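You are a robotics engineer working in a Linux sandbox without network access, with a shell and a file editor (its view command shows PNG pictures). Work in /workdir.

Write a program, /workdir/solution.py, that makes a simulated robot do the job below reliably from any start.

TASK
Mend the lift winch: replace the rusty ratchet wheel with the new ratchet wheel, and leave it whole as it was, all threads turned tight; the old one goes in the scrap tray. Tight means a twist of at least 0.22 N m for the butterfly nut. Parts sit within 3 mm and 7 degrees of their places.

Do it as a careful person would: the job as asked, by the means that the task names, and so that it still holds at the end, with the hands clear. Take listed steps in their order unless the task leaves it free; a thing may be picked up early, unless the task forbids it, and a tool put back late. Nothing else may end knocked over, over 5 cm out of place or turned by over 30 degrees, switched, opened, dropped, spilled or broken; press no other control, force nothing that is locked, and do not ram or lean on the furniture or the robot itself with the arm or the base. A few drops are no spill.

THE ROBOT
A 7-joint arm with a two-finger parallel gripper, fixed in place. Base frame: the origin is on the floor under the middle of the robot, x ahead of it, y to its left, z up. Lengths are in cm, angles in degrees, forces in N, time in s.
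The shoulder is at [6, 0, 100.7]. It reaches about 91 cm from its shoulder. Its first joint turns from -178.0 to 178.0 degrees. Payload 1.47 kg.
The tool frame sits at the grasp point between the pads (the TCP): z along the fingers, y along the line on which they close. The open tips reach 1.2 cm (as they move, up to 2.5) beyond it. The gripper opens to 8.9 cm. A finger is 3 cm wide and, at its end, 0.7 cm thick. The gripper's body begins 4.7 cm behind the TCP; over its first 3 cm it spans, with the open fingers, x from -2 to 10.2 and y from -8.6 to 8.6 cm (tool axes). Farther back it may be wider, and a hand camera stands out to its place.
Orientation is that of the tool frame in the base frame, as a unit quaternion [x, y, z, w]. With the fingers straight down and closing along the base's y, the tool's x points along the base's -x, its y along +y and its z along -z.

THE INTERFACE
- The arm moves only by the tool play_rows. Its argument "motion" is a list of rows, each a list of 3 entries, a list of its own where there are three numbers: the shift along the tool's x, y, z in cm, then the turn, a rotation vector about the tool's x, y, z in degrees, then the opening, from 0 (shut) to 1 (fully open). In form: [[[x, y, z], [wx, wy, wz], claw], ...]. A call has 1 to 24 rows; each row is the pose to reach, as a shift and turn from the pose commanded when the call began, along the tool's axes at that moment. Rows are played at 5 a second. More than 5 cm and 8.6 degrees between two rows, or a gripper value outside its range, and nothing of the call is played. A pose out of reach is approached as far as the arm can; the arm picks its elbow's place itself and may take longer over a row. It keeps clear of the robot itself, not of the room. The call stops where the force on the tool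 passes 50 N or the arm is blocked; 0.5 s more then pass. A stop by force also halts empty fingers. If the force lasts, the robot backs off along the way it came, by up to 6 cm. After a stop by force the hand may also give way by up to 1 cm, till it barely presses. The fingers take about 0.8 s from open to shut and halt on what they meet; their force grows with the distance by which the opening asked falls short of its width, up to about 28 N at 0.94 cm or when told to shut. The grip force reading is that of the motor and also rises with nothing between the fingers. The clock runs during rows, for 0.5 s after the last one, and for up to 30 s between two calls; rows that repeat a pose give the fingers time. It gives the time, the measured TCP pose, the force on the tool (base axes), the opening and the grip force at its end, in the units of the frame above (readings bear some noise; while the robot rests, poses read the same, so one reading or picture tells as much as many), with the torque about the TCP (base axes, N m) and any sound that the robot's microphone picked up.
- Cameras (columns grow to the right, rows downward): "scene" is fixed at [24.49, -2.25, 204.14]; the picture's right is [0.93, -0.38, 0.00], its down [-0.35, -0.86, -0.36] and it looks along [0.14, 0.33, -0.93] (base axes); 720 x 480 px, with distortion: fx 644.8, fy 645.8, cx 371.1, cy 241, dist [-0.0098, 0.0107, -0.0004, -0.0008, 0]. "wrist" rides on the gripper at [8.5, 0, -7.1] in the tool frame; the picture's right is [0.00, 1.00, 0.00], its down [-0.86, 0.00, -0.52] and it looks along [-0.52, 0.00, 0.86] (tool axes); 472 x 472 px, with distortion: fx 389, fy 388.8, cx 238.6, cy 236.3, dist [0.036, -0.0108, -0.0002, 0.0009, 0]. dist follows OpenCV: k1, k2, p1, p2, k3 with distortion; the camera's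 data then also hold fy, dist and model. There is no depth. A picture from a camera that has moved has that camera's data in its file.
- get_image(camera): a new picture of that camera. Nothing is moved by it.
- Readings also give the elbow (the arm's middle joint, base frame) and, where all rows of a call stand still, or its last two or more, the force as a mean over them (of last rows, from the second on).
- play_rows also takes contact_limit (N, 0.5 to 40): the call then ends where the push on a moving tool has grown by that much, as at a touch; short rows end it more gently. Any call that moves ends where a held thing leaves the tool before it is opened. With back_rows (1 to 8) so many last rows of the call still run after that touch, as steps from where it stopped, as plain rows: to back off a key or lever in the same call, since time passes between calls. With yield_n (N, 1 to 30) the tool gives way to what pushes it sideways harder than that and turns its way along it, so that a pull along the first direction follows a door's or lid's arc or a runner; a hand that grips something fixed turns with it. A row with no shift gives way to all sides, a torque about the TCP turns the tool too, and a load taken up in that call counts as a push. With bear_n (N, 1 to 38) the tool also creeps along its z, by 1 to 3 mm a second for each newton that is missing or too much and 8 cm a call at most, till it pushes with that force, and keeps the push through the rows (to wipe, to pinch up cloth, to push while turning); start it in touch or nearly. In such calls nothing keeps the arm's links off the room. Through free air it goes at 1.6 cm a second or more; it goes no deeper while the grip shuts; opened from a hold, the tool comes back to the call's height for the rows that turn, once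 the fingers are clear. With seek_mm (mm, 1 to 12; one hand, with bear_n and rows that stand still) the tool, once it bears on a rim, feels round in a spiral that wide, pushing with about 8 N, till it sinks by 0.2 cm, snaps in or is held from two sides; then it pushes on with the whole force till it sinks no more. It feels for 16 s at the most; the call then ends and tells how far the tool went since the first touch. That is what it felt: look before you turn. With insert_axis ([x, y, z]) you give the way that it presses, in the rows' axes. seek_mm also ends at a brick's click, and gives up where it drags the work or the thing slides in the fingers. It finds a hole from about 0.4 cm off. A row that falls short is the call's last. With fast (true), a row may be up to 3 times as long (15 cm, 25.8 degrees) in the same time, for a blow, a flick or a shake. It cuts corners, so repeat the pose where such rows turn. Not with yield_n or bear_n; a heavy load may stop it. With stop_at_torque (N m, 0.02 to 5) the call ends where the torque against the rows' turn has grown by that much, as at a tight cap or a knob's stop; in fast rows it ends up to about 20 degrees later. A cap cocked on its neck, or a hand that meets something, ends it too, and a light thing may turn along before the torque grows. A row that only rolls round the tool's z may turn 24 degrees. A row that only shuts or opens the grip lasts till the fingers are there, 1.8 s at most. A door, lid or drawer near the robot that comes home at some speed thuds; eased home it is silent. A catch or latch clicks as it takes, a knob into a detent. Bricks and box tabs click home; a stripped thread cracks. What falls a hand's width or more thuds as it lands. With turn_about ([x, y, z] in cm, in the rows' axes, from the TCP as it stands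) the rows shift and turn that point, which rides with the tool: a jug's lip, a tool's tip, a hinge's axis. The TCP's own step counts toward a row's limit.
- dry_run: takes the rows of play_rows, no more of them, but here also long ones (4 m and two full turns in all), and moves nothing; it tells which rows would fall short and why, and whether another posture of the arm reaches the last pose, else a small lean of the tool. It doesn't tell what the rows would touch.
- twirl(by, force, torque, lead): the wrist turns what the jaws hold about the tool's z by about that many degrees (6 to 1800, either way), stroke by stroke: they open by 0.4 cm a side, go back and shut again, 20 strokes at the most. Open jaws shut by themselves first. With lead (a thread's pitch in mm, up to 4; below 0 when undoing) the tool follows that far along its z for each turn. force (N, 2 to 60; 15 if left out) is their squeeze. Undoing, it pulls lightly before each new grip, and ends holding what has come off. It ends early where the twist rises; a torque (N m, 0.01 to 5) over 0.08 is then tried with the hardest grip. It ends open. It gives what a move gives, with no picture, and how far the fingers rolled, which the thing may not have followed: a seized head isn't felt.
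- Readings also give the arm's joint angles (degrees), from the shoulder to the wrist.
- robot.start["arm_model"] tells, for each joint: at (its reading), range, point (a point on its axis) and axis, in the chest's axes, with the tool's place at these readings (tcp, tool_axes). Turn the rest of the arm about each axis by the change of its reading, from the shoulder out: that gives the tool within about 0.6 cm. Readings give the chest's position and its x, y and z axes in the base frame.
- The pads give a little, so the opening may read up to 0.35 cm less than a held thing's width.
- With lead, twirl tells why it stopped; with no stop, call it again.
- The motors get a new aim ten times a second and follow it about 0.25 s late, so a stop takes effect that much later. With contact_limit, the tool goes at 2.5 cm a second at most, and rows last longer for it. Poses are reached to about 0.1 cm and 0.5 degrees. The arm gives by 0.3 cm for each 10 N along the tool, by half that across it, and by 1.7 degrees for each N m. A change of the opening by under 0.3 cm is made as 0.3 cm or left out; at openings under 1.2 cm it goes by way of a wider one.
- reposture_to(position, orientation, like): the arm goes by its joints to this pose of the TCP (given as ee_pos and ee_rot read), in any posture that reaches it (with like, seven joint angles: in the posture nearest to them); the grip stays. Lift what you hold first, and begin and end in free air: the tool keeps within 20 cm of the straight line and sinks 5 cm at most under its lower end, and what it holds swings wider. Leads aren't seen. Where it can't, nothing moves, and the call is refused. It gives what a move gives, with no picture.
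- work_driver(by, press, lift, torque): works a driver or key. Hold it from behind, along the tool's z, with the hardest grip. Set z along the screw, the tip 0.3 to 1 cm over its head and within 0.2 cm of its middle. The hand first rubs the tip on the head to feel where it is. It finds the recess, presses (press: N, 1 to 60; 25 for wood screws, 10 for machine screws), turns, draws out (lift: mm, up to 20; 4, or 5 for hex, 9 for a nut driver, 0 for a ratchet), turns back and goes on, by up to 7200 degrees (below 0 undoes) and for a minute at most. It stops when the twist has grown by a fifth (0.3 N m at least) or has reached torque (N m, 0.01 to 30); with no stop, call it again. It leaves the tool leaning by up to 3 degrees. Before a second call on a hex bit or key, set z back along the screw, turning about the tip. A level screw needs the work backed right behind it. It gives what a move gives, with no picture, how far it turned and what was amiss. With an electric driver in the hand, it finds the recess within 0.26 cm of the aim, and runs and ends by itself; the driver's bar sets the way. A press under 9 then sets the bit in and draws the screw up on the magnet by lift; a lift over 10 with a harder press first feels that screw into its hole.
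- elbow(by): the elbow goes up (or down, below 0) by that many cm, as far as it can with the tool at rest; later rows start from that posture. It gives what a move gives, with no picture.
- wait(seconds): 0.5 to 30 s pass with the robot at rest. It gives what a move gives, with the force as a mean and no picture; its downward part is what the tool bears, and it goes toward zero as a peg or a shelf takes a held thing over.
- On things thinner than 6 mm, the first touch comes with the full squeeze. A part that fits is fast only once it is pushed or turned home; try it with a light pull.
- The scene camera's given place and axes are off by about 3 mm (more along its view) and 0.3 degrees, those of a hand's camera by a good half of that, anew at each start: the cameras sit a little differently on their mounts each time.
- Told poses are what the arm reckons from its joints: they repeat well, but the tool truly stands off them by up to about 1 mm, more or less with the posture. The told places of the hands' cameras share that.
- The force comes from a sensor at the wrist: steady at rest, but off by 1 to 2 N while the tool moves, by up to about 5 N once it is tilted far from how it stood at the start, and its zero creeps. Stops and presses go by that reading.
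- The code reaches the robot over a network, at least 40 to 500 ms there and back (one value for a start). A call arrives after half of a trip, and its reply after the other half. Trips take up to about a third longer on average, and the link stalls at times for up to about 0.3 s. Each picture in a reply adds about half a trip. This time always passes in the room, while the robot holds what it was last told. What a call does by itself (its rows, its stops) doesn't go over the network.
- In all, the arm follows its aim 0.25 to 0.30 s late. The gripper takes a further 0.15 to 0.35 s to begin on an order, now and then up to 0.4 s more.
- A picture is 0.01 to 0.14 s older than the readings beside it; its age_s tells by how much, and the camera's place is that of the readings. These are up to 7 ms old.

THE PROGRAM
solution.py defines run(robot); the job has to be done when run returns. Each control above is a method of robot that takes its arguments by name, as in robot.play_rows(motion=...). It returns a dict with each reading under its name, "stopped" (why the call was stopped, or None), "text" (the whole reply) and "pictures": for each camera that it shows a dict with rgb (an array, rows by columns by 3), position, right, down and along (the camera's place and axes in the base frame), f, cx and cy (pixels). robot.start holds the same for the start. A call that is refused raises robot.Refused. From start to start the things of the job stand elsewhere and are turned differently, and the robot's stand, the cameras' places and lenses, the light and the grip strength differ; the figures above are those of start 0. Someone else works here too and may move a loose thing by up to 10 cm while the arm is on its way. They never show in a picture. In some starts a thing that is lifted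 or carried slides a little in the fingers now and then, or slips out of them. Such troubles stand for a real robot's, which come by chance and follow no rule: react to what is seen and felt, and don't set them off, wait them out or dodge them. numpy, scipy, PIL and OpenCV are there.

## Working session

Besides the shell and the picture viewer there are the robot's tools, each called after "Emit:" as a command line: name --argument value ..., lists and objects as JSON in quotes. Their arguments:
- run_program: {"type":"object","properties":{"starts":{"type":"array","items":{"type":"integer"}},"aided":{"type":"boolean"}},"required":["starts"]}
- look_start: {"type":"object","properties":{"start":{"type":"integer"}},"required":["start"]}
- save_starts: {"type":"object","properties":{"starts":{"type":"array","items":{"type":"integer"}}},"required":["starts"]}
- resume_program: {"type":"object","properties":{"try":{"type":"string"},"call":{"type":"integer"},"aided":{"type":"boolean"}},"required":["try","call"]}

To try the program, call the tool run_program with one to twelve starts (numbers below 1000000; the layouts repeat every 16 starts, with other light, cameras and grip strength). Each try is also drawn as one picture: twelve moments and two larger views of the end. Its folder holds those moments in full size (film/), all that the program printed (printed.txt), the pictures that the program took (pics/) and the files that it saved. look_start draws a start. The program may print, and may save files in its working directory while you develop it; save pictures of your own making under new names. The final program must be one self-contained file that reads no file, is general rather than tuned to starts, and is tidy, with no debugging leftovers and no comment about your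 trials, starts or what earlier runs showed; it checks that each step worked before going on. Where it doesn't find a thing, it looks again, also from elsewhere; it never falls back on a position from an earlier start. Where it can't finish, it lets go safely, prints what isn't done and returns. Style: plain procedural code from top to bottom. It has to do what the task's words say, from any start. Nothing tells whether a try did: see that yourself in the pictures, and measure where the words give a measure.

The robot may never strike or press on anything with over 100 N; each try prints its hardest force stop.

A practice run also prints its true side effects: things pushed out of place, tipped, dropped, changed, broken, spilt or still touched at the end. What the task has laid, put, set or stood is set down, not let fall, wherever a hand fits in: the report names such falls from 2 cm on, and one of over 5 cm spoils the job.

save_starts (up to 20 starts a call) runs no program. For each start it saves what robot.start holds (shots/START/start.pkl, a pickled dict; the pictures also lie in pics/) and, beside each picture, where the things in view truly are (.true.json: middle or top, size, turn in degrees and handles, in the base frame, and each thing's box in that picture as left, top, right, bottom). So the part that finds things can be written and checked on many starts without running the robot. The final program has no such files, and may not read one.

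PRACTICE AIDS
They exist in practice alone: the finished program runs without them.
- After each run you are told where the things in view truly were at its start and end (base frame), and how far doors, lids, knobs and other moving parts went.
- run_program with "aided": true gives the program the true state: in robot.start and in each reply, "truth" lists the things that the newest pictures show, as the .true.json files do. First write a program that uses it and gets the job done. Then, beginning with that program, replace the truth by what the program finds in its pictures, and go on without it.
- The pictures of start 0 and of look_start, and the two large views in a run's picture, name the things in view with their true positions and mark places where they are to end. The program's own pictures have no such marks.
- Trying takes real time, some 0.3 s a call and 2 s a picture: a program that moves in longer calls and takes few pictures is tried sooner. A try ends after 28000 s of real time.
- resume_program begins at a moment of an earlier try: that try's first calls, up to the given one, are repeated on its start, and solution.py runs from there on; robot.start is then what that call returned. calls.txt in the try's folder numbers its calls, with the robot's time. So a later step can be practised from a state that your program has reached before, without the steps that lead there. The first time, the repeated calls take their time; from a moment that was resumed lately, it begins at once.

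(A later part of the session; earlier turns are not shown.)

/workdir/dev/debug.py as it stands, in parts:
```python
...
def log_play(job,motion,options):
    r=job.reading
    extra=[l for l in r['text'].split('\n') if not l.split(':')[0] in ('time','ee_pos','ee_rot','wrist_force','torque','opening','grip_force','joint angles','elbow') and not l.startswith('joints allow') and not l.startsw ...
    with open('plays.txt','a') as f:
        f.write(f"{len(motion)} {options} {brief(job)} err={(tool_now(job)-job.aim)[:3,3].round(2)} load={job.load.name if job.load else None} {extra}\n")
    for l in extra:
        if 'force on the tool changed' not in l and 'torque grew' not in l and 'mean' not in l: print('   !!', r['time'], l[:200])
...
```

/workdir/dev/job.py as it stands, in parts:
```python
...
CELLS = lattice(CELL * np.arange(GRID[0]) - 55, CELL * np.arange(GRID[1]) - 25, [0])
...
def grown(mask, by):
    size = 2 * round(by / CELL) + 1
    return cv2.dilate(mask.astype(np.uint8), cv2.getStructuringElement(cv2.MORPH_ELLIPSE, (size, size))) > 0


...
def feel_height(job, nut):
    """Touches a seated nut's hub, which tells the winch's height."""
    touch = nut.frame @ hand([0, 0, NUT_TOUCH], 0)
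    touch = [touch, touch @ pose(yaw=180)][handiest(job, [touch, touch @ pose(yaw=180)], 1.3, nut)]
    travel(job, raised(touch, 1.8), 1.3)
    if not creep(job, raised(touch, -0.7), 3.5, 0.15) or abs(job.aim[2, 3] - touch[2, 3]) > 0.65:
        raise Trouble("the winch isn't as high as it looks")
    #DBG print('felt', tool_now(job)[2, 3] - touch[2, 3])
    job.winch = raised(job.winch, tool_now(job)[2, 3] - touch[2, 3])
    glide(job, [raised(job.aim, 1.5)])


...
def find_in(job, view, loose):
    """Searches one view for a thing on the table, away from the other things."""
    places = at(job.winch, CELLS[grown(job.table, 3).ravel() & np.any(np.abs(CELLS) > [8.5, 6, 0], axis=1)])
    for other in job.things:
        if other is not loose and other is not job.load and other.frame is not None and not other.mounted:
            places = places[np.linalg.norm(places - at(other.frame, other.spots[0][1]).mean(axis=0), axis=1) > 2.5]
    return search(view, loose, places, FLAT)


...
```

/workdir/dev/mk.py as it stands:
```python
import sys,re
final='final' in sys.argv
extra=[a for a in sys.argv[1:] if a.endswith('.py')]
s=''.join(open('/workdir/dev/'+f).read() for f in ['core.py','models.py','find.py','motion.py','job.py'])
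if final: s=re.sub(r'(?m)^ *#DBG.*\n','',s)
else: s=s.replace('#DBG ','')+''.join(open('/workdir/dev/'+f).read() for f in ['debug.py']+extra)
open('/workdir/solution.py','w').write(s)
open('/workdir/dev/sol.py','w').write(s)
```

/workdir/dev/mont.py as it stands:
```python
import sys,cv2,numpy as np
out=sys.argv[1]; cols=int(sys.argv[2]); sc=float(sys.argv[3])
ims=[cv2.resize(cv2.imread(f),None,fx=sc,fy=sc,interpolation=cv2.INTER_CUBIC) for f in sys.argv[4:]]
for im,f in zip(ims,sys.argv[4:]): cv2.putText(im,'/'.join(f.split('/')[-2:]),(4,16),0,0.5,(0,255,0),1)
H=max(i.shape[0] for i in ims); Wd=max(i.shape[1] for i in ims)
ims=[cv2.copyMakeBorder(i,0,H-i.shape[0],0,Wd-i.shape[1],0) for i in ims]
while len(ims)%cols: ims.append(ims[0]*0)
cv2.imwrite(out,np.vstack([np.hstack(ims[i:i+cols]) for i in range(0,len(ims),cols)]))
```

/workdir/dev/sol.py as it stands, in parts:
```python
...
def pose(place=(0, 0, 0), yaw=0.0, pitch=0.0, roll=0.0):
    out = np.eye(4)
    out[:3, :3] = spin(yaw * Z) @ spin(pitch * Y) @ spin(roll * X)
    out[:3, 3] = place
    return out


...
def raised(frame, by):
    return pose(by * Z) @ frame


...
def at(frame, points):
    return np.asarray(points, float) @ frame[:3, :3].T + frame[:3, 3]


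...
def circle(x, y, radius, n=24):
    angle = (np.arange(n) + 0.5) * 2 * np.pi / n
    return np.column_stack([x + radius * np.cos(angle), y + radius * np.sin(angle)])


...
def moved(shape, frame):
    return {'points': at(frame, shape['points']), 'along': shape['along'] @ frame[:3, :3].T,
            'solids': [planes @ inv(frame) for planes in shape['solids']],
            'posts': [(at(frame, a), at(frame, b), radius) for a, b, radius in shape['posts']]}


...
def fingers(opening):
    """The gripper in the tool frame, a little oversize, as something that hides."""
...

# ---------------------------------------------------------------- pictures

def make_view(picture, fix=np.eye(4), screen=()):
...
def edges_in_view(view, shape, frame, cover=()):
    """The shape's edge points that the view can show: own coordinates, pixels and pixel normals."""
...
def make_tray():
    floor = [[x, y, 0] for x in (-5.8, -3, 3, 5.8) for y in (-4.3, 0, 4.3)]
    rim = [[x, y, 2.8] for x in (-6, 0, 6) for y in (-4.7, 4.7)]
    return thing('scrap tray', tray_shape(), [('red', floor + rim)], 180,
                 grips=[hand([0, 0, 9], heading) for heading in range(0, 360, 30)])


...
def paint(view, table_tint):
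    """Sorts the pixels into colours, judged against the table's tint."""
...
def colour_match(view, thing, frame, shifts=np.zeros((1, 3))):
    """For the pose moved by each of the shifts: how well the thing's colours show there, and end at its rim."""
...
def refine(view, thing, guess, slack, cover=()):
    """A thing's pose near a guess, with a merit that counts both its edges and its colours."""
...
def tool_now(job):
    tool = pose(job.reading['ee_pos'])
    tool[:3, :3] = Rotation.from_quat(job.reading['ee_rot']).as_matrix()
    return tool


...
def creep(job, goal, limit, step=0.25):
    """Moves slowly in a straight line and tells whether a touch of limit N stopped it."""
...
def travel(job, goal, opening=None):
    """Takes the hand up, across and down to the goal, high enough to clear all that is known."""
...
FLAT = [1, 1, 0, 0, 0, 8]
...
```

```bash
cd /workdir && sed -i "s/'joint angles','elbow')/'joint angles','elbow','chest position','chest axes')/" dev/debug.py && grep -v '!!.*chest' runs/010_start0/printed.txt | head -70; grep -v '!!.*chest' runs/010_start9/printed.txt | head -40; ls runs/010_start0; python3 dev/mont.py dev/v.png 4 0.9 runs/010_start0/v0[1-9].jpg runs/010_start0/v1[0-2].jpg
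```

```text
rough winch [37.31 40.7  72.69] ypr [-44.7   0.    0. ] 0.8213363885879517
   [v01] t=8.1
near winch [37.42 40.36 73.44] ypr [-44.7   0.    0. ] 0.813727617263794
   [v02] t=13.4
   [v03] t=15.4
   [v04] t=18.9
   [v05] t=22.2
   [v06] t=24.2
winch [37.52 40.37 73.63] ypr [-44.9   0.    0. ] 0.767888605594635 fix [ 0.03 -0.04  0.01] ypr [-0. -0. -0.]
wings crank's nut [ 0.   -0.    0.04] ypr [0.1 0.  0. ] [0.78 0.49 0.43 0.39 0.38 0.37 0.37 0.34]
felt 0.3961425446193374
winch [37.52 40.37 74.03] ypr [-44.9   0.    0. ] 0.771338701248169 fix [ 0.03  0.17 -0.33] ypr [ 0. -0.  0.]
wings crank's nut [ 0.   -0.    0.04] ypr [0.1 0.  0. ] [0.77 0.49 0.42 0.39 0.38 0.37 0.37 0.35]
wings guard's nut [ 0.   -0.    0.01] ypr [0.1 0.  0. ] [0.78 0.49 0.44 0.4  0.37 0.36 0.33 0.32]
new wheel [24.91 45.39 74.03] ypr [88.4  0.   0. ] 0.9612073302268982
scrap tray [55.7  22.9  74.03] ypr [44.6  0.   0. ] 0.506392240524292
   [v07] t=36.2
hunt scrap tray None 0.0 [([55.9, 24.7, 75.4], -45.0, 0)]
   [v08] t=41.8
hunt scrap tray [53.76 24.78 74.03] ypr [45.6  0.   0. ] 0.57 [([55.9, 24.7, 75.4], -45.0, 0)]
   [v09] t=44.6
close scrap tray [53.77 24.82 74.03] ypr [45.1  0.   0. ] 0.51 [([55.9, 24.7, 75.4], -45.0, 0)]
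  searched [53.77 24.82 74.03] ypr [45.1  0.   0. ] 0.51
   [v10] t=47.7
hunt scrap tray None 0.0 [([55.9, 24.7, 75.4], -45.0, 0)]
   [v11] t=51.1
hunt scrap tray None 0.0 [([55.9, 24.7, 75.4], -45.0, 0)]
   [v12] t=56.8
hunt scrap tray [55.76 22.78 74.03] ypr [44.7  0.   0. ] 0.51 [([55.9, 24.7, 75.4], -45.0, 0)]
   [v13] t=59.2
close scrap tray [55.68 22.85 74.03] ypr [45.  0.  0.] 0.47 [([55.9, 24.7, 75.4], -45.0, 0)]
  searched [55.68 22.85 74.03] ypr [45.  0.  0.] 0.47
   [v14] t=64.4
hunt scrap tray None 0.0 [([55.9, 24.7, 75.4], -45.0, 0)]
   [v15] t=70.1
hunt scrap tray [59.8  20.89 74.03] ypr [135.   0.   0.] 0.55 [([55.9, 24.7, 75.4], -45.0, 0)]
   [v16] t=73.2
close scrap tray [59.74 20.87 74.03] ypr [134.   0.   0.] 0.35 [([55.9, 24.7, 75.4], -45.0, 0)]
  searched [59.74 20.87 74.03] ypr [134.   0.   0.] 0.35
   [v17] t=78.4
hunt scrap tray [53.49 27.24 74.03] ypr [135.1   0.    0. ] 0.51 [([55.9, 24.7, 75.4], -45.0, 0)]
   [v18] t=80.1
close scrap tray [53.45 27.27 74.03] ypr [134.9   0.    0. ] 0.44 [([55.9, 24.7, 75.4], -45.0, 0)]
  searched [55.32 24.23 74.03] ypr [135.1   0.    0. ] 0.51
   [v19] t=86.2
hunt scrap tray [56.25 27.29 74.03] ypr [45.1  0.   0. ] 0.42 [([55.9, 24.7, 75.4], -45.0, 0)]
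   [v20] t=92.3
hunt scrap tray None 0.0 
   [v21] t=97.9
hunt scrap tray None 0.0 
Traceback (most recent call last):
  File "solution.py", line 1272, in run
    survey(job)
    ~~~~~~^^^^^
  File "solution.py", line 770, in survey
    hunt(job, loose)
    ~~~~^^^^^^^^^^^^
  File "solution.py", line 853, in hunt
    raise Trouble(f"the {loose.name} can't be found")
<run_path>.Trouble: the scrap tray can't be found
Stopped: the scrap tray can't be found. Not done: remove the crank's nut, remove the crank, remove the guard's nut, remove the ratchet guard, remove the rusty wheel, install the new wheel, install the ratchet guard, install the guard's nut, install the crank, install the crank's nut.
rough winch [41.08 44.   73.72] ypr [-45.   0.   0.] 0.7872394323348999
   [v01] t=9.8
near winch [40.88 43.91 73.39] ypr [-44.8   0.    0. ] 0.8241376280784607
   [v02] t=16.1
   [v03] t=19.2
   [v04] t=23.5
   [v05] t=27.9
   [v06] t=31.1
winch [41.03 43.84 73.75] ypr [-44.8   0.    0. ] 0.728937566280365 fix [ 0.04 -0.07  0.04] ypr [-0.   0.1 -0.1]
wings crank's nut [0.   0.01 0.04] ypr [0.1 0.  0. ] [0.7  0.45 0.39 0.37 0.36 0.36 0.34 0.33]
felt 0.2661147752448443
winch [41.03 43.84 74.02] ypr [-44.8   0.    0. ] 0.7285652756690979 fix [ 0.04  0.07 -0.19] ypr [-0.1  0.1 -0.1]
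wings crank's nut [0.   0.01 0.04] ypr [0.2 0.  0. ] [0.7  0.45 0.41 0.37 0.37 0.36 0.33 0.33]
wings guard's nut [0.01 0.   0.01] ypr [-0.  0.  0.] [0.75 0.44 0.41 0.36 0.33 0.32 0.31 0.29]
new wheel [52.43 44.24 74.02] ypr [88.5  0.   0. ] 0.9315078258514404
scrap tray [59.22 26.37 74.02] ypr [44.2  0.   0. ] 0.45674484968185425
   [v07] t=46.3
hunt scrap tray None 0.0 [([59.4, 28.3, 75.4], -45.0, 0)]
   [v08] t=53.0
hunt scrap tray [59.24 26.39 74.02] ypr [44.4  0.   0. ] 0.46 [([59.4, 28.3, 75.4], -45.0, 0)]
   [v09] t=57.8
hunt scrap tray None 0.0 [([59.4, 28.3, 75.4], -45.0, 0)]
   [v10] t=62.2
hunt scrap tray None 0.0 [([59.4, 28.3, 75.4], -45.0, 0)]
   [v11] t=69.0
hunt scrap tray [59.22 26.33 74.02] ypr [43.3  0.   0. ] 0.5 [([59.4, 28.3, 75.4], -45.0, 0)]
   [v12] t=73.2
close scrap tray [59.35 26.18 74.02] ypr [45.  0.  0.] 0.5 [([59.4, 28.3, 75.4], -45.0, 0)]
  searched [59.35 26.18 74.02] ypr [45.  0.  0.] 0.5
   [v13] t=79.4
hunt scrap tray None 0.0 [([59.4, 28.3, 75.4], -45.0, 0)]
   [v14] t=86.1
hunt scrap tray [59.32 26.24 74.02] ypr [44.3  0.   0. ] 0.45 [([59.4, 28.3, 75.4], -45.0, 0)]
   [v15] t=93.0
hunt scrap tray [56.97 30.69 74.02] ypr [135.   0.   0.] 0.5 [([59.4, 28.3, 75.4], -45.0, 0)]
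   [v16] t=95.8
close scrap tray [57.02 30.64 74.02] ypr [135.1   0.    0. ] 0.45 [([59.4, 28.3, 75.4], -45.0, 0)]
  searched [57.02 30.64 74.02] ypr [135.1   0.    0. ] 0.45
   [v17] t=102.8
hunt scrap tray [59.15 26.33 74.02] ypr [44.8  0.   0. ] 0.46 [([59.4, 28.3, 75.4], -45.0, 0)]
calls.txt
film
film.png
map.png
pics
plays.txt
printed.txt
solution.py
v01.jpg
v01.pkl
v02.jpg
v02.pkl
v03.jpg
v03.pkl
v04.jpg
v04.pkl
v05.jpg
v05.pkl
v06.jpg
v06.pkl
v07.jpg
v07.pkl
v08.jpg
v08.pkl
v09.jpg
v09.pkl
v10.jpg
v10.pkl
v11.jpg
v11.pkl
v12.jpg
v12.pkl
v13.jpg
v13.pkl
v14.jpg
v14.pkl
v15.jpg
v15.pkl
v16.jpg
v16.pkl
v17.jpg
v17.pkl
v18.jpg
v18.pkl
v19.jpg
v19.pkl
v20.jpg
v20.pkl
v21.jpg
v21.pkl
```

View /workdir/dev/v.png

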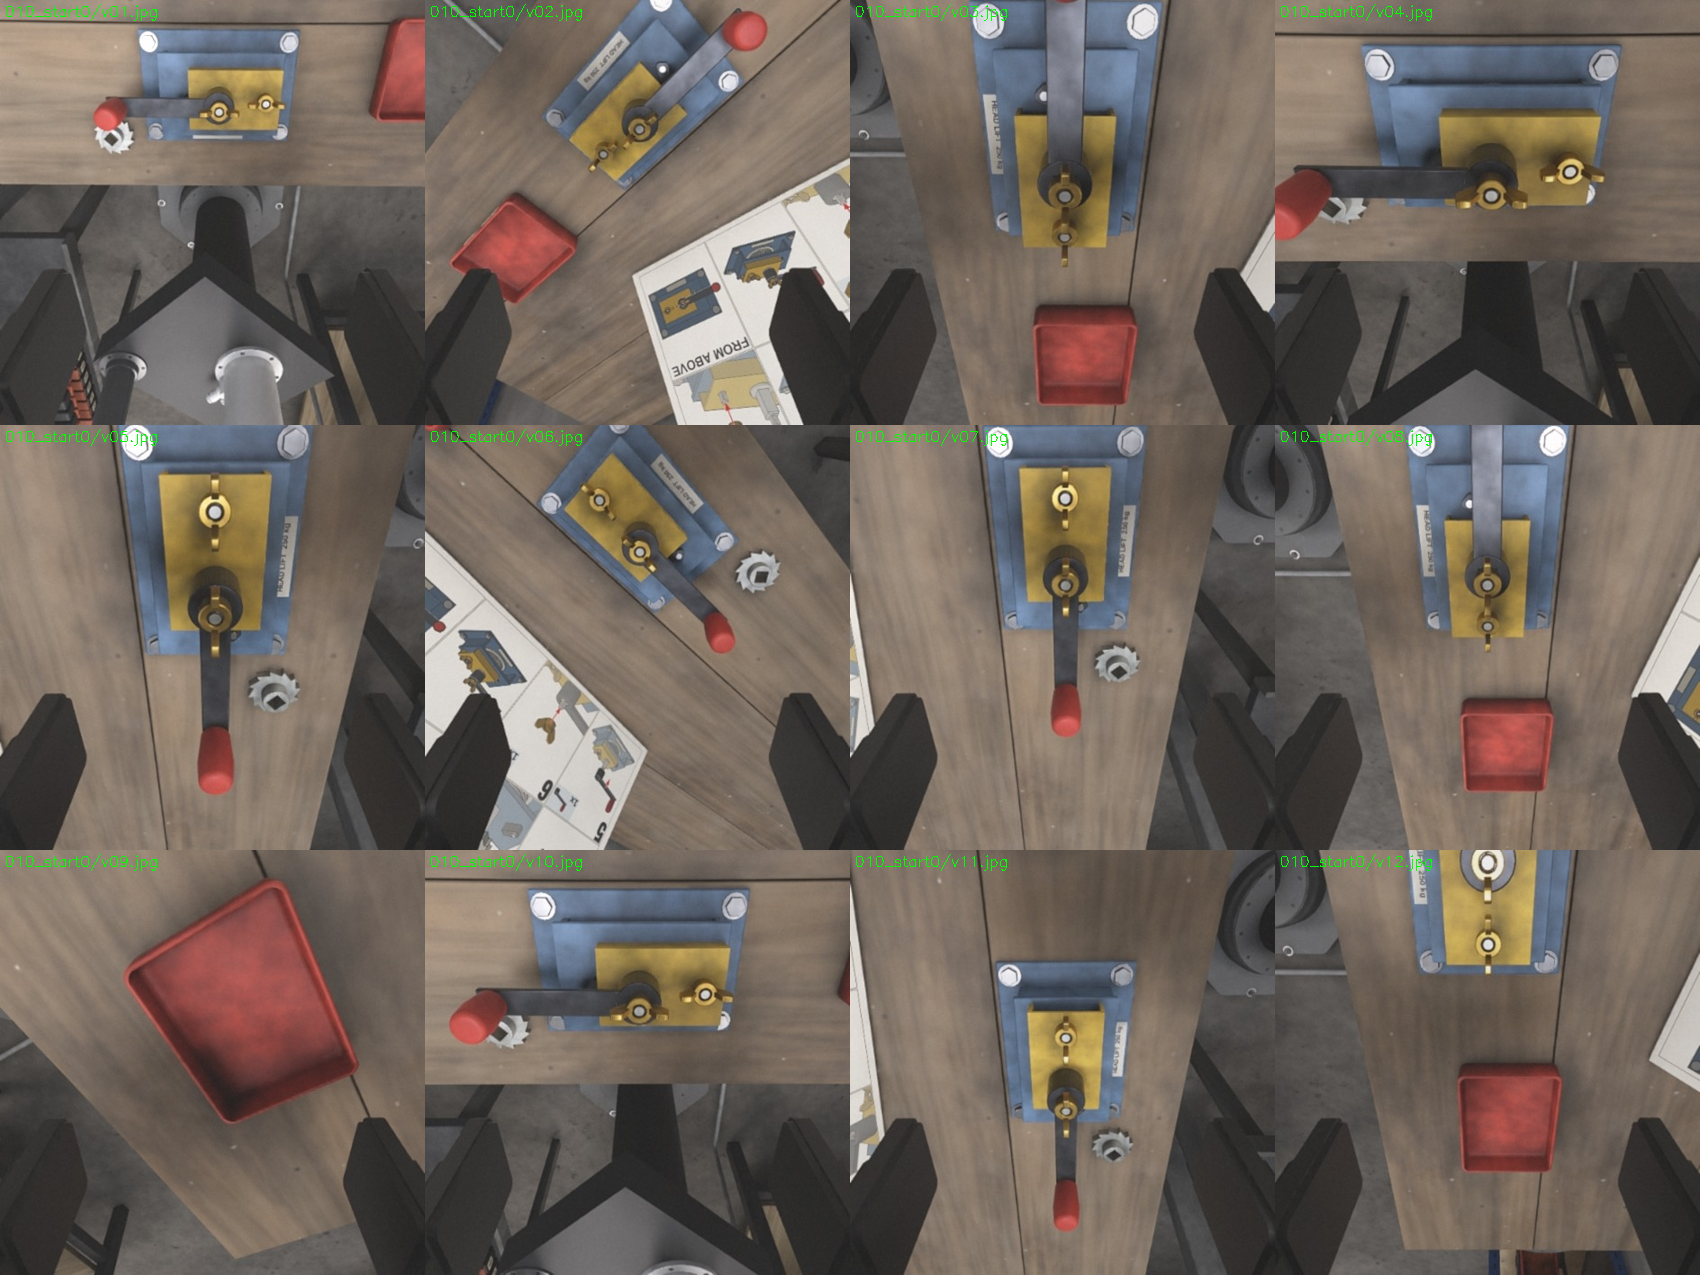

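```bash
cd /workdir/dev && cat dbg.py | head -60; cat > h.py <<'E'
from sol import *
import pickle, glob
def load(run,n):
    d=pickle.load(open(f'/workdir/runs/{run}/v{n:02d}.pkl','rb'))
    k=d['know']; st=d['state']
    job=SimpleNamespace(reading=st)
    tool=tool_now(job)
    v=make_view(d['pictures']['wrist'],k['fix'],moved(fingers(st['opening']),tool)['solids'])
    if k['tint'] is not None: paint(v,k['tint'])
    return v,k,st,tool
def over(v,items,sc=2,crop=None):
    im=cv2.resize(v['rgb'].astype(np.uint8),None,fx=sc,fy=sc,interpolation=cv2.INTER_CUBIC)
    for shape,fr,col in items:
        p,px,n=edges_in_view(v,shape,fr)
        for x,y in px: cv2.circle(im,(int((x+.5)*sc),int((y+.5)*sc)),1,col,-1)
    return im
def save(ims,name='v.png',cols=3):
    h=max(i.shape[0] for i in ims); w=max(i.shape[1] for i in ims)
    rows=(len(ims)+cols-1)//cols
    out=np.zeros((rows*h,cols*w,3),np.uint8)
    for k,i in enumerate(ims): out[k//cols*h:k//cols*h+i.shape[0],k%cols*w:k%cols*w+i.shape[1]]=i
    cv2.imwrite('/workdir/dev/'+name,out[:,:,::-1])
E
python3 - <<'E'
from h import *
T=make_tray(); ims=[]
for n in (8,9,12):
    v,k,st,tool=load('010_start0',n)
    print([t for t in st['truth'] if 'scrap' in t['name']])
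    fr=pose([55.9,24.7,74],-45)
    print(colour_match(v,T,fr), refine(v,T,fr,FLAT)[1])
    ims.append(over(v,[(T.shape,fr,(0,255,0))],sc=1.4))
save(ims)
E
```

```text
import pickle, cv2, numpy as np
from core import *
def getview(f, fix=np.eye(4)):
    d=pickle.load(open(f,'rb')); st=d['state']
    tool=pose(st['ee_pos']); tool[:3,:3]=Rotation.from_quat(st['ee_rot']).as_matrix()
    v=make_view(d['pictures']['wrist'],fix,moved(fingers(st['opening']),tool)['solids']); v['raw']=d['pictures']['wrist']['rgb']; v['tool']=tool; v['truth']=d.get('truth'); v['opening']=st['opening']
    return v
def draw(view, items, sc=2, crop=None, cover=()):
    im=cv2.resize(np.ascontiguousarray(view.get('raw',view['rgb']).astype(np.uint8)[:,:,::-1]),None,fx=sc,fy=sc,interpolation=cv2.INTER_CUBIC)
    for shape,fr in items:
        pts,px,n=edges_in_view(view,shape,fr,cover)
        if len(px)==0: continue
        sh,s=match_edges(view,px,n,1.5)
        for p,a,b in zip(px,sh,s):
            q=(p+0.5)*sc-0.5
            cv2.circle(im,(int(round(q[0]*8)),int(round(q[1]*8))),8,(0,255,0) if abs(a)<0.7 and b>0.3 else (0,0,255),-1,cv2.LINE_AA,3)
    if crop is not None:
        c=(project(view,crop[0])+0.5)*sc; r=crop[1]
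        im=cv2.getRectSubPix(im,(2*r,2*r),(float(round(c[0])),float(round(c[1]))))
    return im
def sheet(ims,cols,name='v.png'):
    H=max(i.shape[0] for i in ims); W=max(i.shape[1] for i in ims)
    ims=[cv2.copyMakeBorder(i,0,H-i.shape[0],0,W-i.shape[1],0) for i in ims]
    while len(ims)%cols: ims.append(ims[0]*0)
    cv2.imwrite(name,np.vstack([np.hstack(ims[i:i+cols]) for i in range(0,len(ims),cols)]))
def show(fr):
    return f"{np.round(fr[:3,3],3)} yaw {yaw_of(fr):.2f} lean {lean_of(fr):.2f}"
def fit_dims(items, p0, reaches=(4,2.5,1.5,1.5)):
    """items: (view, builder(params)->shape, frame). Fits the named parameters."""
    names=list(p0); x=np.array([p0[n] for n in names],float)
    for reach in reaches:
        A=[];b=[];w=[]
        for view,build,fr in items:
            s0=build(dict(zip(names,x)))
            s0=dict(s0,posts=[])
            pts,px,n=edges_in_view(view,s0,fr)
            idx=[int(np.argmin(np.abs(s0['points']-p).sum(1))) for p in pts]
            sh,s=match_edges(view,px,n,reach)
            J=[]
            for i in range(len(x)):
                s1=build(dict(zip(names,x+1e-5*np.eye(len(x))[i])))
                J.append(np.sum((project(view,at(fr,s1['points'][idx]))-px)*n,1)/1e-5)
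            A.append(np.array(J).T);b.append(sh);w.append(s)
        A=np.vstack(A);b=np.concatenate(b);w=np.concatenate(w); d=np.zeros(len(x))
        for width in np.geomspace(reach,0.5,8):
            ww=w/(1+((b-A@d)/width)**2)**2
            d=np.linalg.solve(A.T@(ww[:,None]*A)+np.eye(len(x))*20,A.T@(ww*b))
        x+=d
    return dict(zip(names,np.round(x,3).tolist()))
[{'name': 'scrap', 'top': [55.9, 24.7, 74.4], 'size': [12.4, 9.4], 'yaw': -45.0}, {'name': 'scrap tray', 'centre': [55.9, 24.7, 75.4], 'size': [13.0, 10.0, 2.8], 'yaw': -45.0, 'tilt': 0, 'foot_top_z': [74.0, 76.8]}]
[0.89] 0.8796793818473816
[{'name': 'scrap', 'top': [55.9, 24.7, 74.4], 'size': [12.4, 9.4], 'yaw': -45.0}, {'name': 'scrap tray', 'centre': [55.9, 24.7, 75.4], 'size': [13.0, 10.0, 2.8], 'yaw': -45.0, 'tilt': 0, 'foot_top_z': [74.0, 76.8]}]
[0.83] 0.8908613324165344
[{'name': 'scrap', 'top': [55.9, 24.7, 74.4], 'size': [12.4, 9.4], 'yaw': -45.0}, {'name': 'scrap tray', 'centre': [55.9, 24.7, 75.4], 'size': [13.0, 10.0, 2.8], 'yaw': -45.0, 'tilt': 0, 'foot_top_z': [74.0, 76.8]}]
[0.89] 0.8834689855575562
```

View /workdir/dev/v.png

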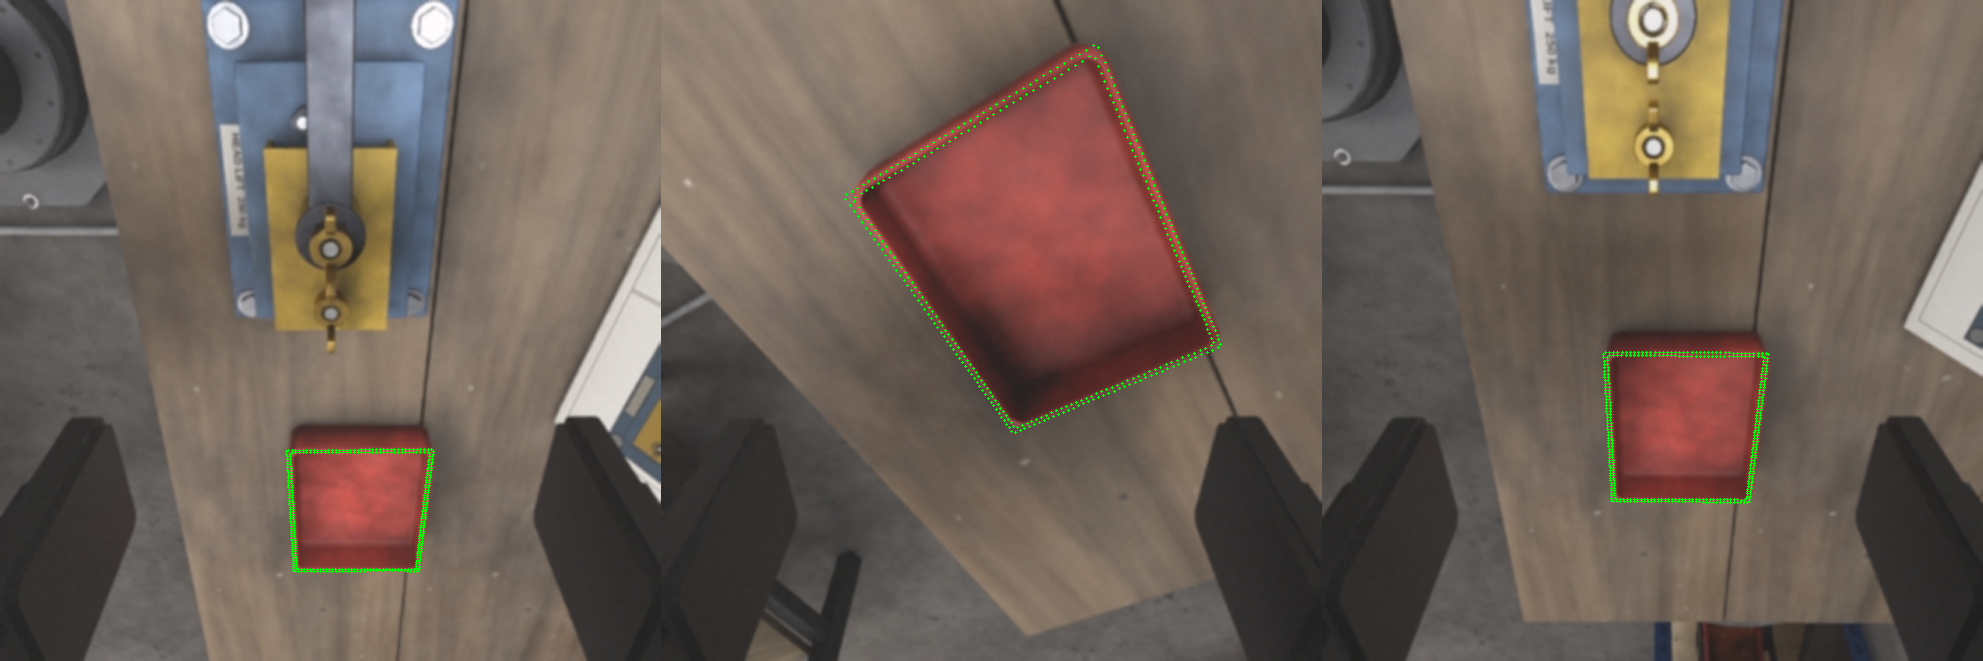

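```bash
cd /workdir/dev && python3 - <<'E'
s=open('job.py').read()
s=s.replace("""    places = at(job.winch, CELLS[grown(job.table, 3).ravel() & np.any(np.abs(CELLS) > [8.5, 6, 0], axis=1)])
""","""    table = grown(job.table, 2 + loose.shape['points'][:, 1].max())
    places = at(job.winch, CELLS[table.ravel() & np.any(np.abs(CELLS) > [8.5, 6, 0], axis=1)])
""")
s=s.replace("""    travel(job, raised(touch, 1.8), 1.3)
    if not creep(job, raised(touch, -0.7), 3.5, 0.15) or abs(job.aim[2, 3] - touch[2, 3]) > 0.65:""","""    travel(job, raised(touch, 2.2), 1.3)
    if not creep(job, raised(touch, -1.2), 3.5, 0.15) or abs(job.aim[2, 3] - touch[2, 3]) > 1.1:""")
open('job.py','w').write(s)
E
python3 mk.py
```

```text
(no output)
```

Emit:
run_program --starts '[0,9]' --aided true

```text
start 0: the program ran to its end; ended at 213 s after 91 calls; force stops 0; side effects: none; picture: runs/011_start0/film.png
truly, at the start (base frame, cm): new ratchet wheel middle [24.9, 45.4, 75.1], turned 178.0 degrees; ratchet guard middle [38.6, 39.2, 78.9], turned -45.0 degrees; winch crank middle [34.2, 43.6, 83.4], turned -45.0 degrees; butterfly nut middle [40.7, 37.0, 80.9], turned -45.0 degrees; butterfly nut middle [37.5, 40.3, 83.9], turned -45.0 degrees; rusty ratchet wheel middle [37.5, 40.3, 79.1], turned -45.0 degrees; scrap top [55.9, 24.7, 74.4], turned -45.0 degrees
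truly, at the end (base frame, cm): new ratchet wheel middle [24.9, 45.4, 75.1], turned 178.0 degrees; ratchet guard middle [38.6, 39.2, 78.9], turned -45.0 degrees; winch crank middle [34.2, 43.6, 83.4], turned -45.0 degrees; butterfly nut middle [40.7, 37.0, 80.9], turned -45.0 degrees; butterfly nut middle [47.2, 56.1, 74.8], turned 60.0 degrees; scrap top [55.9, 24.7, 74.4], turned -45.0 degrees; scrap tray middle [55.9, 24.7, 75.4], turned -45.0 degrees; leaflet middle [56.3, 62.0, 87.3], turned -55.0 degrees
s nut None 0.0 [([40.7, 37.0, 80.9], -45.0, 0), ([47.2, 56.1, 74.8], 60.0, 90)]
   [v11] t=155.9
hunt crank's nut None 0.0 [([40.7, 37.0, 80.9], -45.0, 0), ([47.2, 56.1, 74.8], 60.0, 90)]
   [v12] t=161.6
hunt crank's nut [45.64 34.99 74.02] ypr [70.2  0.   0. ] 0.56 [([40.7, 37.0, 80.9], -45.0, 0), ([47.2, 56.1, 74.8], 60.0, 90)]
   [v13] t=165.0
close crank's nut [45.36 35.22 74.02] ypr [69.9  0.   0. ] 0.0 [([40.7, 37.0, 80.9], -45.0, 0), ([47.2, 56.1, 74.8], 60.0, 90)]
  searched [36.09 31.82 74.02] ypr [156.9   0.    0. ] 0.48
   [v14] t=170.2
hunt crank's nut [47.33 55.92 74.02] ypr [102.   0.   0.] 0.71 [([40.7, 37.0, 80.9], -45.0, 0), ([47.2, 56.1, 74.8], 60.0, 90)]
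   [v15] t=173.3
close crank's nut [47.26 56.08 74.02] ypr [102.3   0.    0. ] 0.39 [([40.7, 37.0, 80.9], -45.0, 0), ([47.2, 56.1, 74.8], 60.0, 90)]
  searched [47.27 55.96 74.02] ypr [52.4  0.   0. ] 0.52
   [v16] t=182.3
hunt crank's nut None 0.0 [([40.7, 37.0, 80.9], -45.0, 0), ([47.2, 56.1, 74.8], 60.0, 90)]
   [v17] t=188.0
hunt crank's nut None 0.0 [([40.7, 37.0, 80.9], -45.0, 0), ([47.2, 56.1, 74.8], 60.0, 90)]
   [v18] t=193.7
hunt crank's nut [43.38 30.97 74.02] ypr [161.4   0.    0. ] 0.59 [([40.7, 37.0, 80.9], -45.0, 0), ([47.2, 56.1, 74.8], 60.0, 90)]
   [v19] t=197.1
close crank's nut [43.4  30.98 74.02] ypr [161.3   0.    0. ] 0.0 [([40.7, 37.0, 80.9], -45.0, 0), ([47.2, 56.1, 74.8], 60.0, 90)]
  searched [46.6  40.27 74.02] ypr [67.5  0.   0. ] 0.25
   [v20] t=205.2
hunt crank's nut [33.03 48.41 74.02] ypr [151.8   0.    0. ] 0.48 [([40.7, 37.0, 80.9], -45.0, 0), ([47.2, 56.1, 74.8], 60.0, 90)]
   [v21] t=211.1
hunt crank's nut None 0.0 [([40.7, 37.0, 80.9], -45.0, 0), ([47.2, 56.1, 74.8], 60.0, 90)]
Traceback (most recent call last):
  File "solution.py", line 1277, in run
    step(job, part)
    ~~~~^^^^^^^^^^^
  File "solution.py", line 1219, in remove
    take(job, part)
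    ~~~~^^^^^^^^^^^
  File "solution.py", line 1208, in take
    pick_up(job, part)
    ~~~~~~~^^^^^^^^^^^
  File "solution.py", line 884, in pick_up
    grip = hunt(job, part)
  File "solution.py", line 854, in hunt
    raise Trouble(f"the {loose.name} can't be found")
<run_path>.Trouble: the crank's nut can't be found
Stopped: the crank's nut can't be found. Not done: remove the crank's nut, remove the crank, remove the guard's nut, remove the ratchet guard, remove the rusty wheel, install the new wheel, install the ratchet guard, install the guard's nut, install the crank, install the crank's nut.

start 9: the program ran to its end; ended at 904 s after 372 calls; force stops 0; side effects: none; picture: runs/011_start9/film.png
truly, at the start (base frame, cm): new ratchet wheel middle [52.4, 44.2, 75.1], turned 89.0 degrees; ratchet guard middle [42.2, 42.7, 78.9], turned -45.0 degrees; winch crank middle [37.7, 47.1, 83.4], turned -45.0 degrees; butterfly nut middle [44.3, 40.6, 80.9], turned -45.0 degrees; butterfly nut middle [41.0, 43.8, 83.9], turned -45.0 degrees; scrap top [59.4, 28.3, 74.4], turned -45.0 degrees
truly, at the end (base frame, cm): ratchet guard middle [42.2, 42.7, 78.9], turned -45.0 degrees; winch crank middle [37.8, 47.2, 83.4], turned -46.0 degrees; butterfly nut middle [44.3, 40.6, 80.9], turned -90.0 degrees; butterfly nut middle [41.0, 43.8, 83.9], turned -46.0 degrees; rusty ratchet wheel middle [59.4, 28.3, 75.5], turned -60.0 degrees; scrap top [59.4, 28.3, 74.4], turned -45.0 degrees; leaflet middle [57.9, 66.3, 87.3], turned -38.0 degrees; scrap tray middle [59.4, 28.3, 75.4], turned -45.0 degrees
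.12 t=861.0 p=[40.99, 43.85, 86.59] yaw=146.4 F=[-0.6, 0.2, 0.2] T=[-0.09, -0.11, -0.12] op=0.4 j=[42, 24, 10, 104, -5, 53, -92] [([44.3, 40.6, 80.9], -90.0, 0), ([41.0, 43.8, 83.9], -34.0, 0)]
snug -0.22 t=864.0 p=[40.99, 43.85, 86.59] yaw=145.0 F=[-0.8, 0.4, 0.1] T=[-0.05, -0.1, -0.22] op=0.4 j=[42, 24, 11, 104, -5, 53, -90] [([44.3, 40.6, 80.9], -90.0, 0), ([41.0, 43.8, 83.9], -35.0, 0)]
snug -0.21 t=867.1 p=[41.0, 43.86, 86.59] yaw=143.2 F=[-0.5, 0.6, 0.2] T=[-0.06, -0.08, -0.21] op=0.4 j=[42, 24, 11, 103, -5, 53, -88] [([44.3, 40.6, 80.9], -90.0, 0), ([41.0, 43.8, 83.9], -37.0, 0)]
snug -0.14 t=870.2 p=[40.99, 43.86, 86.59] yaw=140.8 F=[-0.8, 0.6, 0.0] T=[-0.07, -0.08, -0.14] op=0.4 j=[42, 24, 11, 103, -5, 54, -86] [([44.3, 40.6, 80.9], -90.0, 0), ([41.0, 43.8, 83.9], -39.0, 0)]
wings crank's nut 0.0 t=874.0 p=[41.02, 43.83, 86.54] yaw=141.0 F=[-0.4, 0.6, 0.2] T=[-0.07, -0.1, -0.11] op=0.4 j=[42, 24, 11, 103, -6, 54, -86]
snug -0.03 t=877.0 p=[40.98, 43.86, 86.54] yaw=138.8 F=[-2.0, 1.1, 0.1] T=[0.0, -0.12, -0.03] op=0.4 j=[41, 24, 11, 103, -6, 54, -84] [([44.3, 40.6, 80.9], -90.0, 0), ([41.0, 43.8, 83.9], -41.0, 0)]
snug -0.11 t=880.0 p=[40.98, 43.86, 86.54] yaw=138.1 F=[-1.0, 0.2, 0.3] T=[-0.01, -0.12, -0.11] op=0.4 j=[41, 24, 12, 103, -6, 54, -83] [([44.3, 40.6, 80.9], -90.0, 0), ([41.0, 43.8, 83.9], -42.0, 0)]
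snug 0.03 t=883.1 p=[40.95, 43.91, 86.52] yaw=137.0 F=[-2.1, 1.4, 0.4] T=[-0.05, -0.08, 0.03] op=0.4 j=[41, 24, 12, 103, -6, 54, -82] [([44.3, 40.6, 80.9], -90.0, 0), ([41.0, 43.8, 83.9], -43.0, 0)]
snug -0.02 t=886.0 p=[40.96, 43.9, 86.52] yaw=136.7 F=[-0.6, 0.1, 0.3] T=[-0.07, -0.1, -0.02] op=0.4 j=[41, 24, 12, 103, -6, 54, -81] [([44.3, 40.6, 80.9], -90.0, 0), ([41.0, 43.8, 83.9], -43.0, 0)]
wings crank's nut 0.0 t=890.0 p=[41.02, 43.84, 86.53] yaw=136.7 F=[0.4, 1.2, 0.4] T=[-0.01, -0.12, 0.0] op=0.4 j=[40, 24, 12, 103, -6, 54, -81]
snug 0.1 t=893.1 p=[41.0, 43.87, 86.53] yaw=136.2 F=[-0.5, 0.1, 0.2] T=[-0.05, -0.1, 0.1] op=0.4 j=[40, 24, 13, 103, -6, 54, -81] [([44.3, 40.6, 80.9], -90.0, 0), ([41.0, 43.8, 83.9], -43.0, 0)]
snug 0.59 t=896.2 p=[41.0, 43.87, 86.53] yaw=133.1 F=[-0.1, -0.1, 0.2] T=[-0.04, -0.1, 0.59] op=0.43 j=[41, 24, 12, 103, -6, 54, -78] [([44.3, 40.6, 80.9], -90.0, 0), ([41.0, 43.8, 83.9], -46.0, 0)]
   [v27] t=899.3
seated crank's nut [ 0.   -0.03  0.02] ypr [ 1.2 -0.   0. ] 0.77 [([44.3, 40.6, 80.9], -90.0, 0), ([41.0, 43.8, 83.9], -46.0, 0)]
The new wheel is in, the rusty one is in the tray, and both nuts are tight.
```

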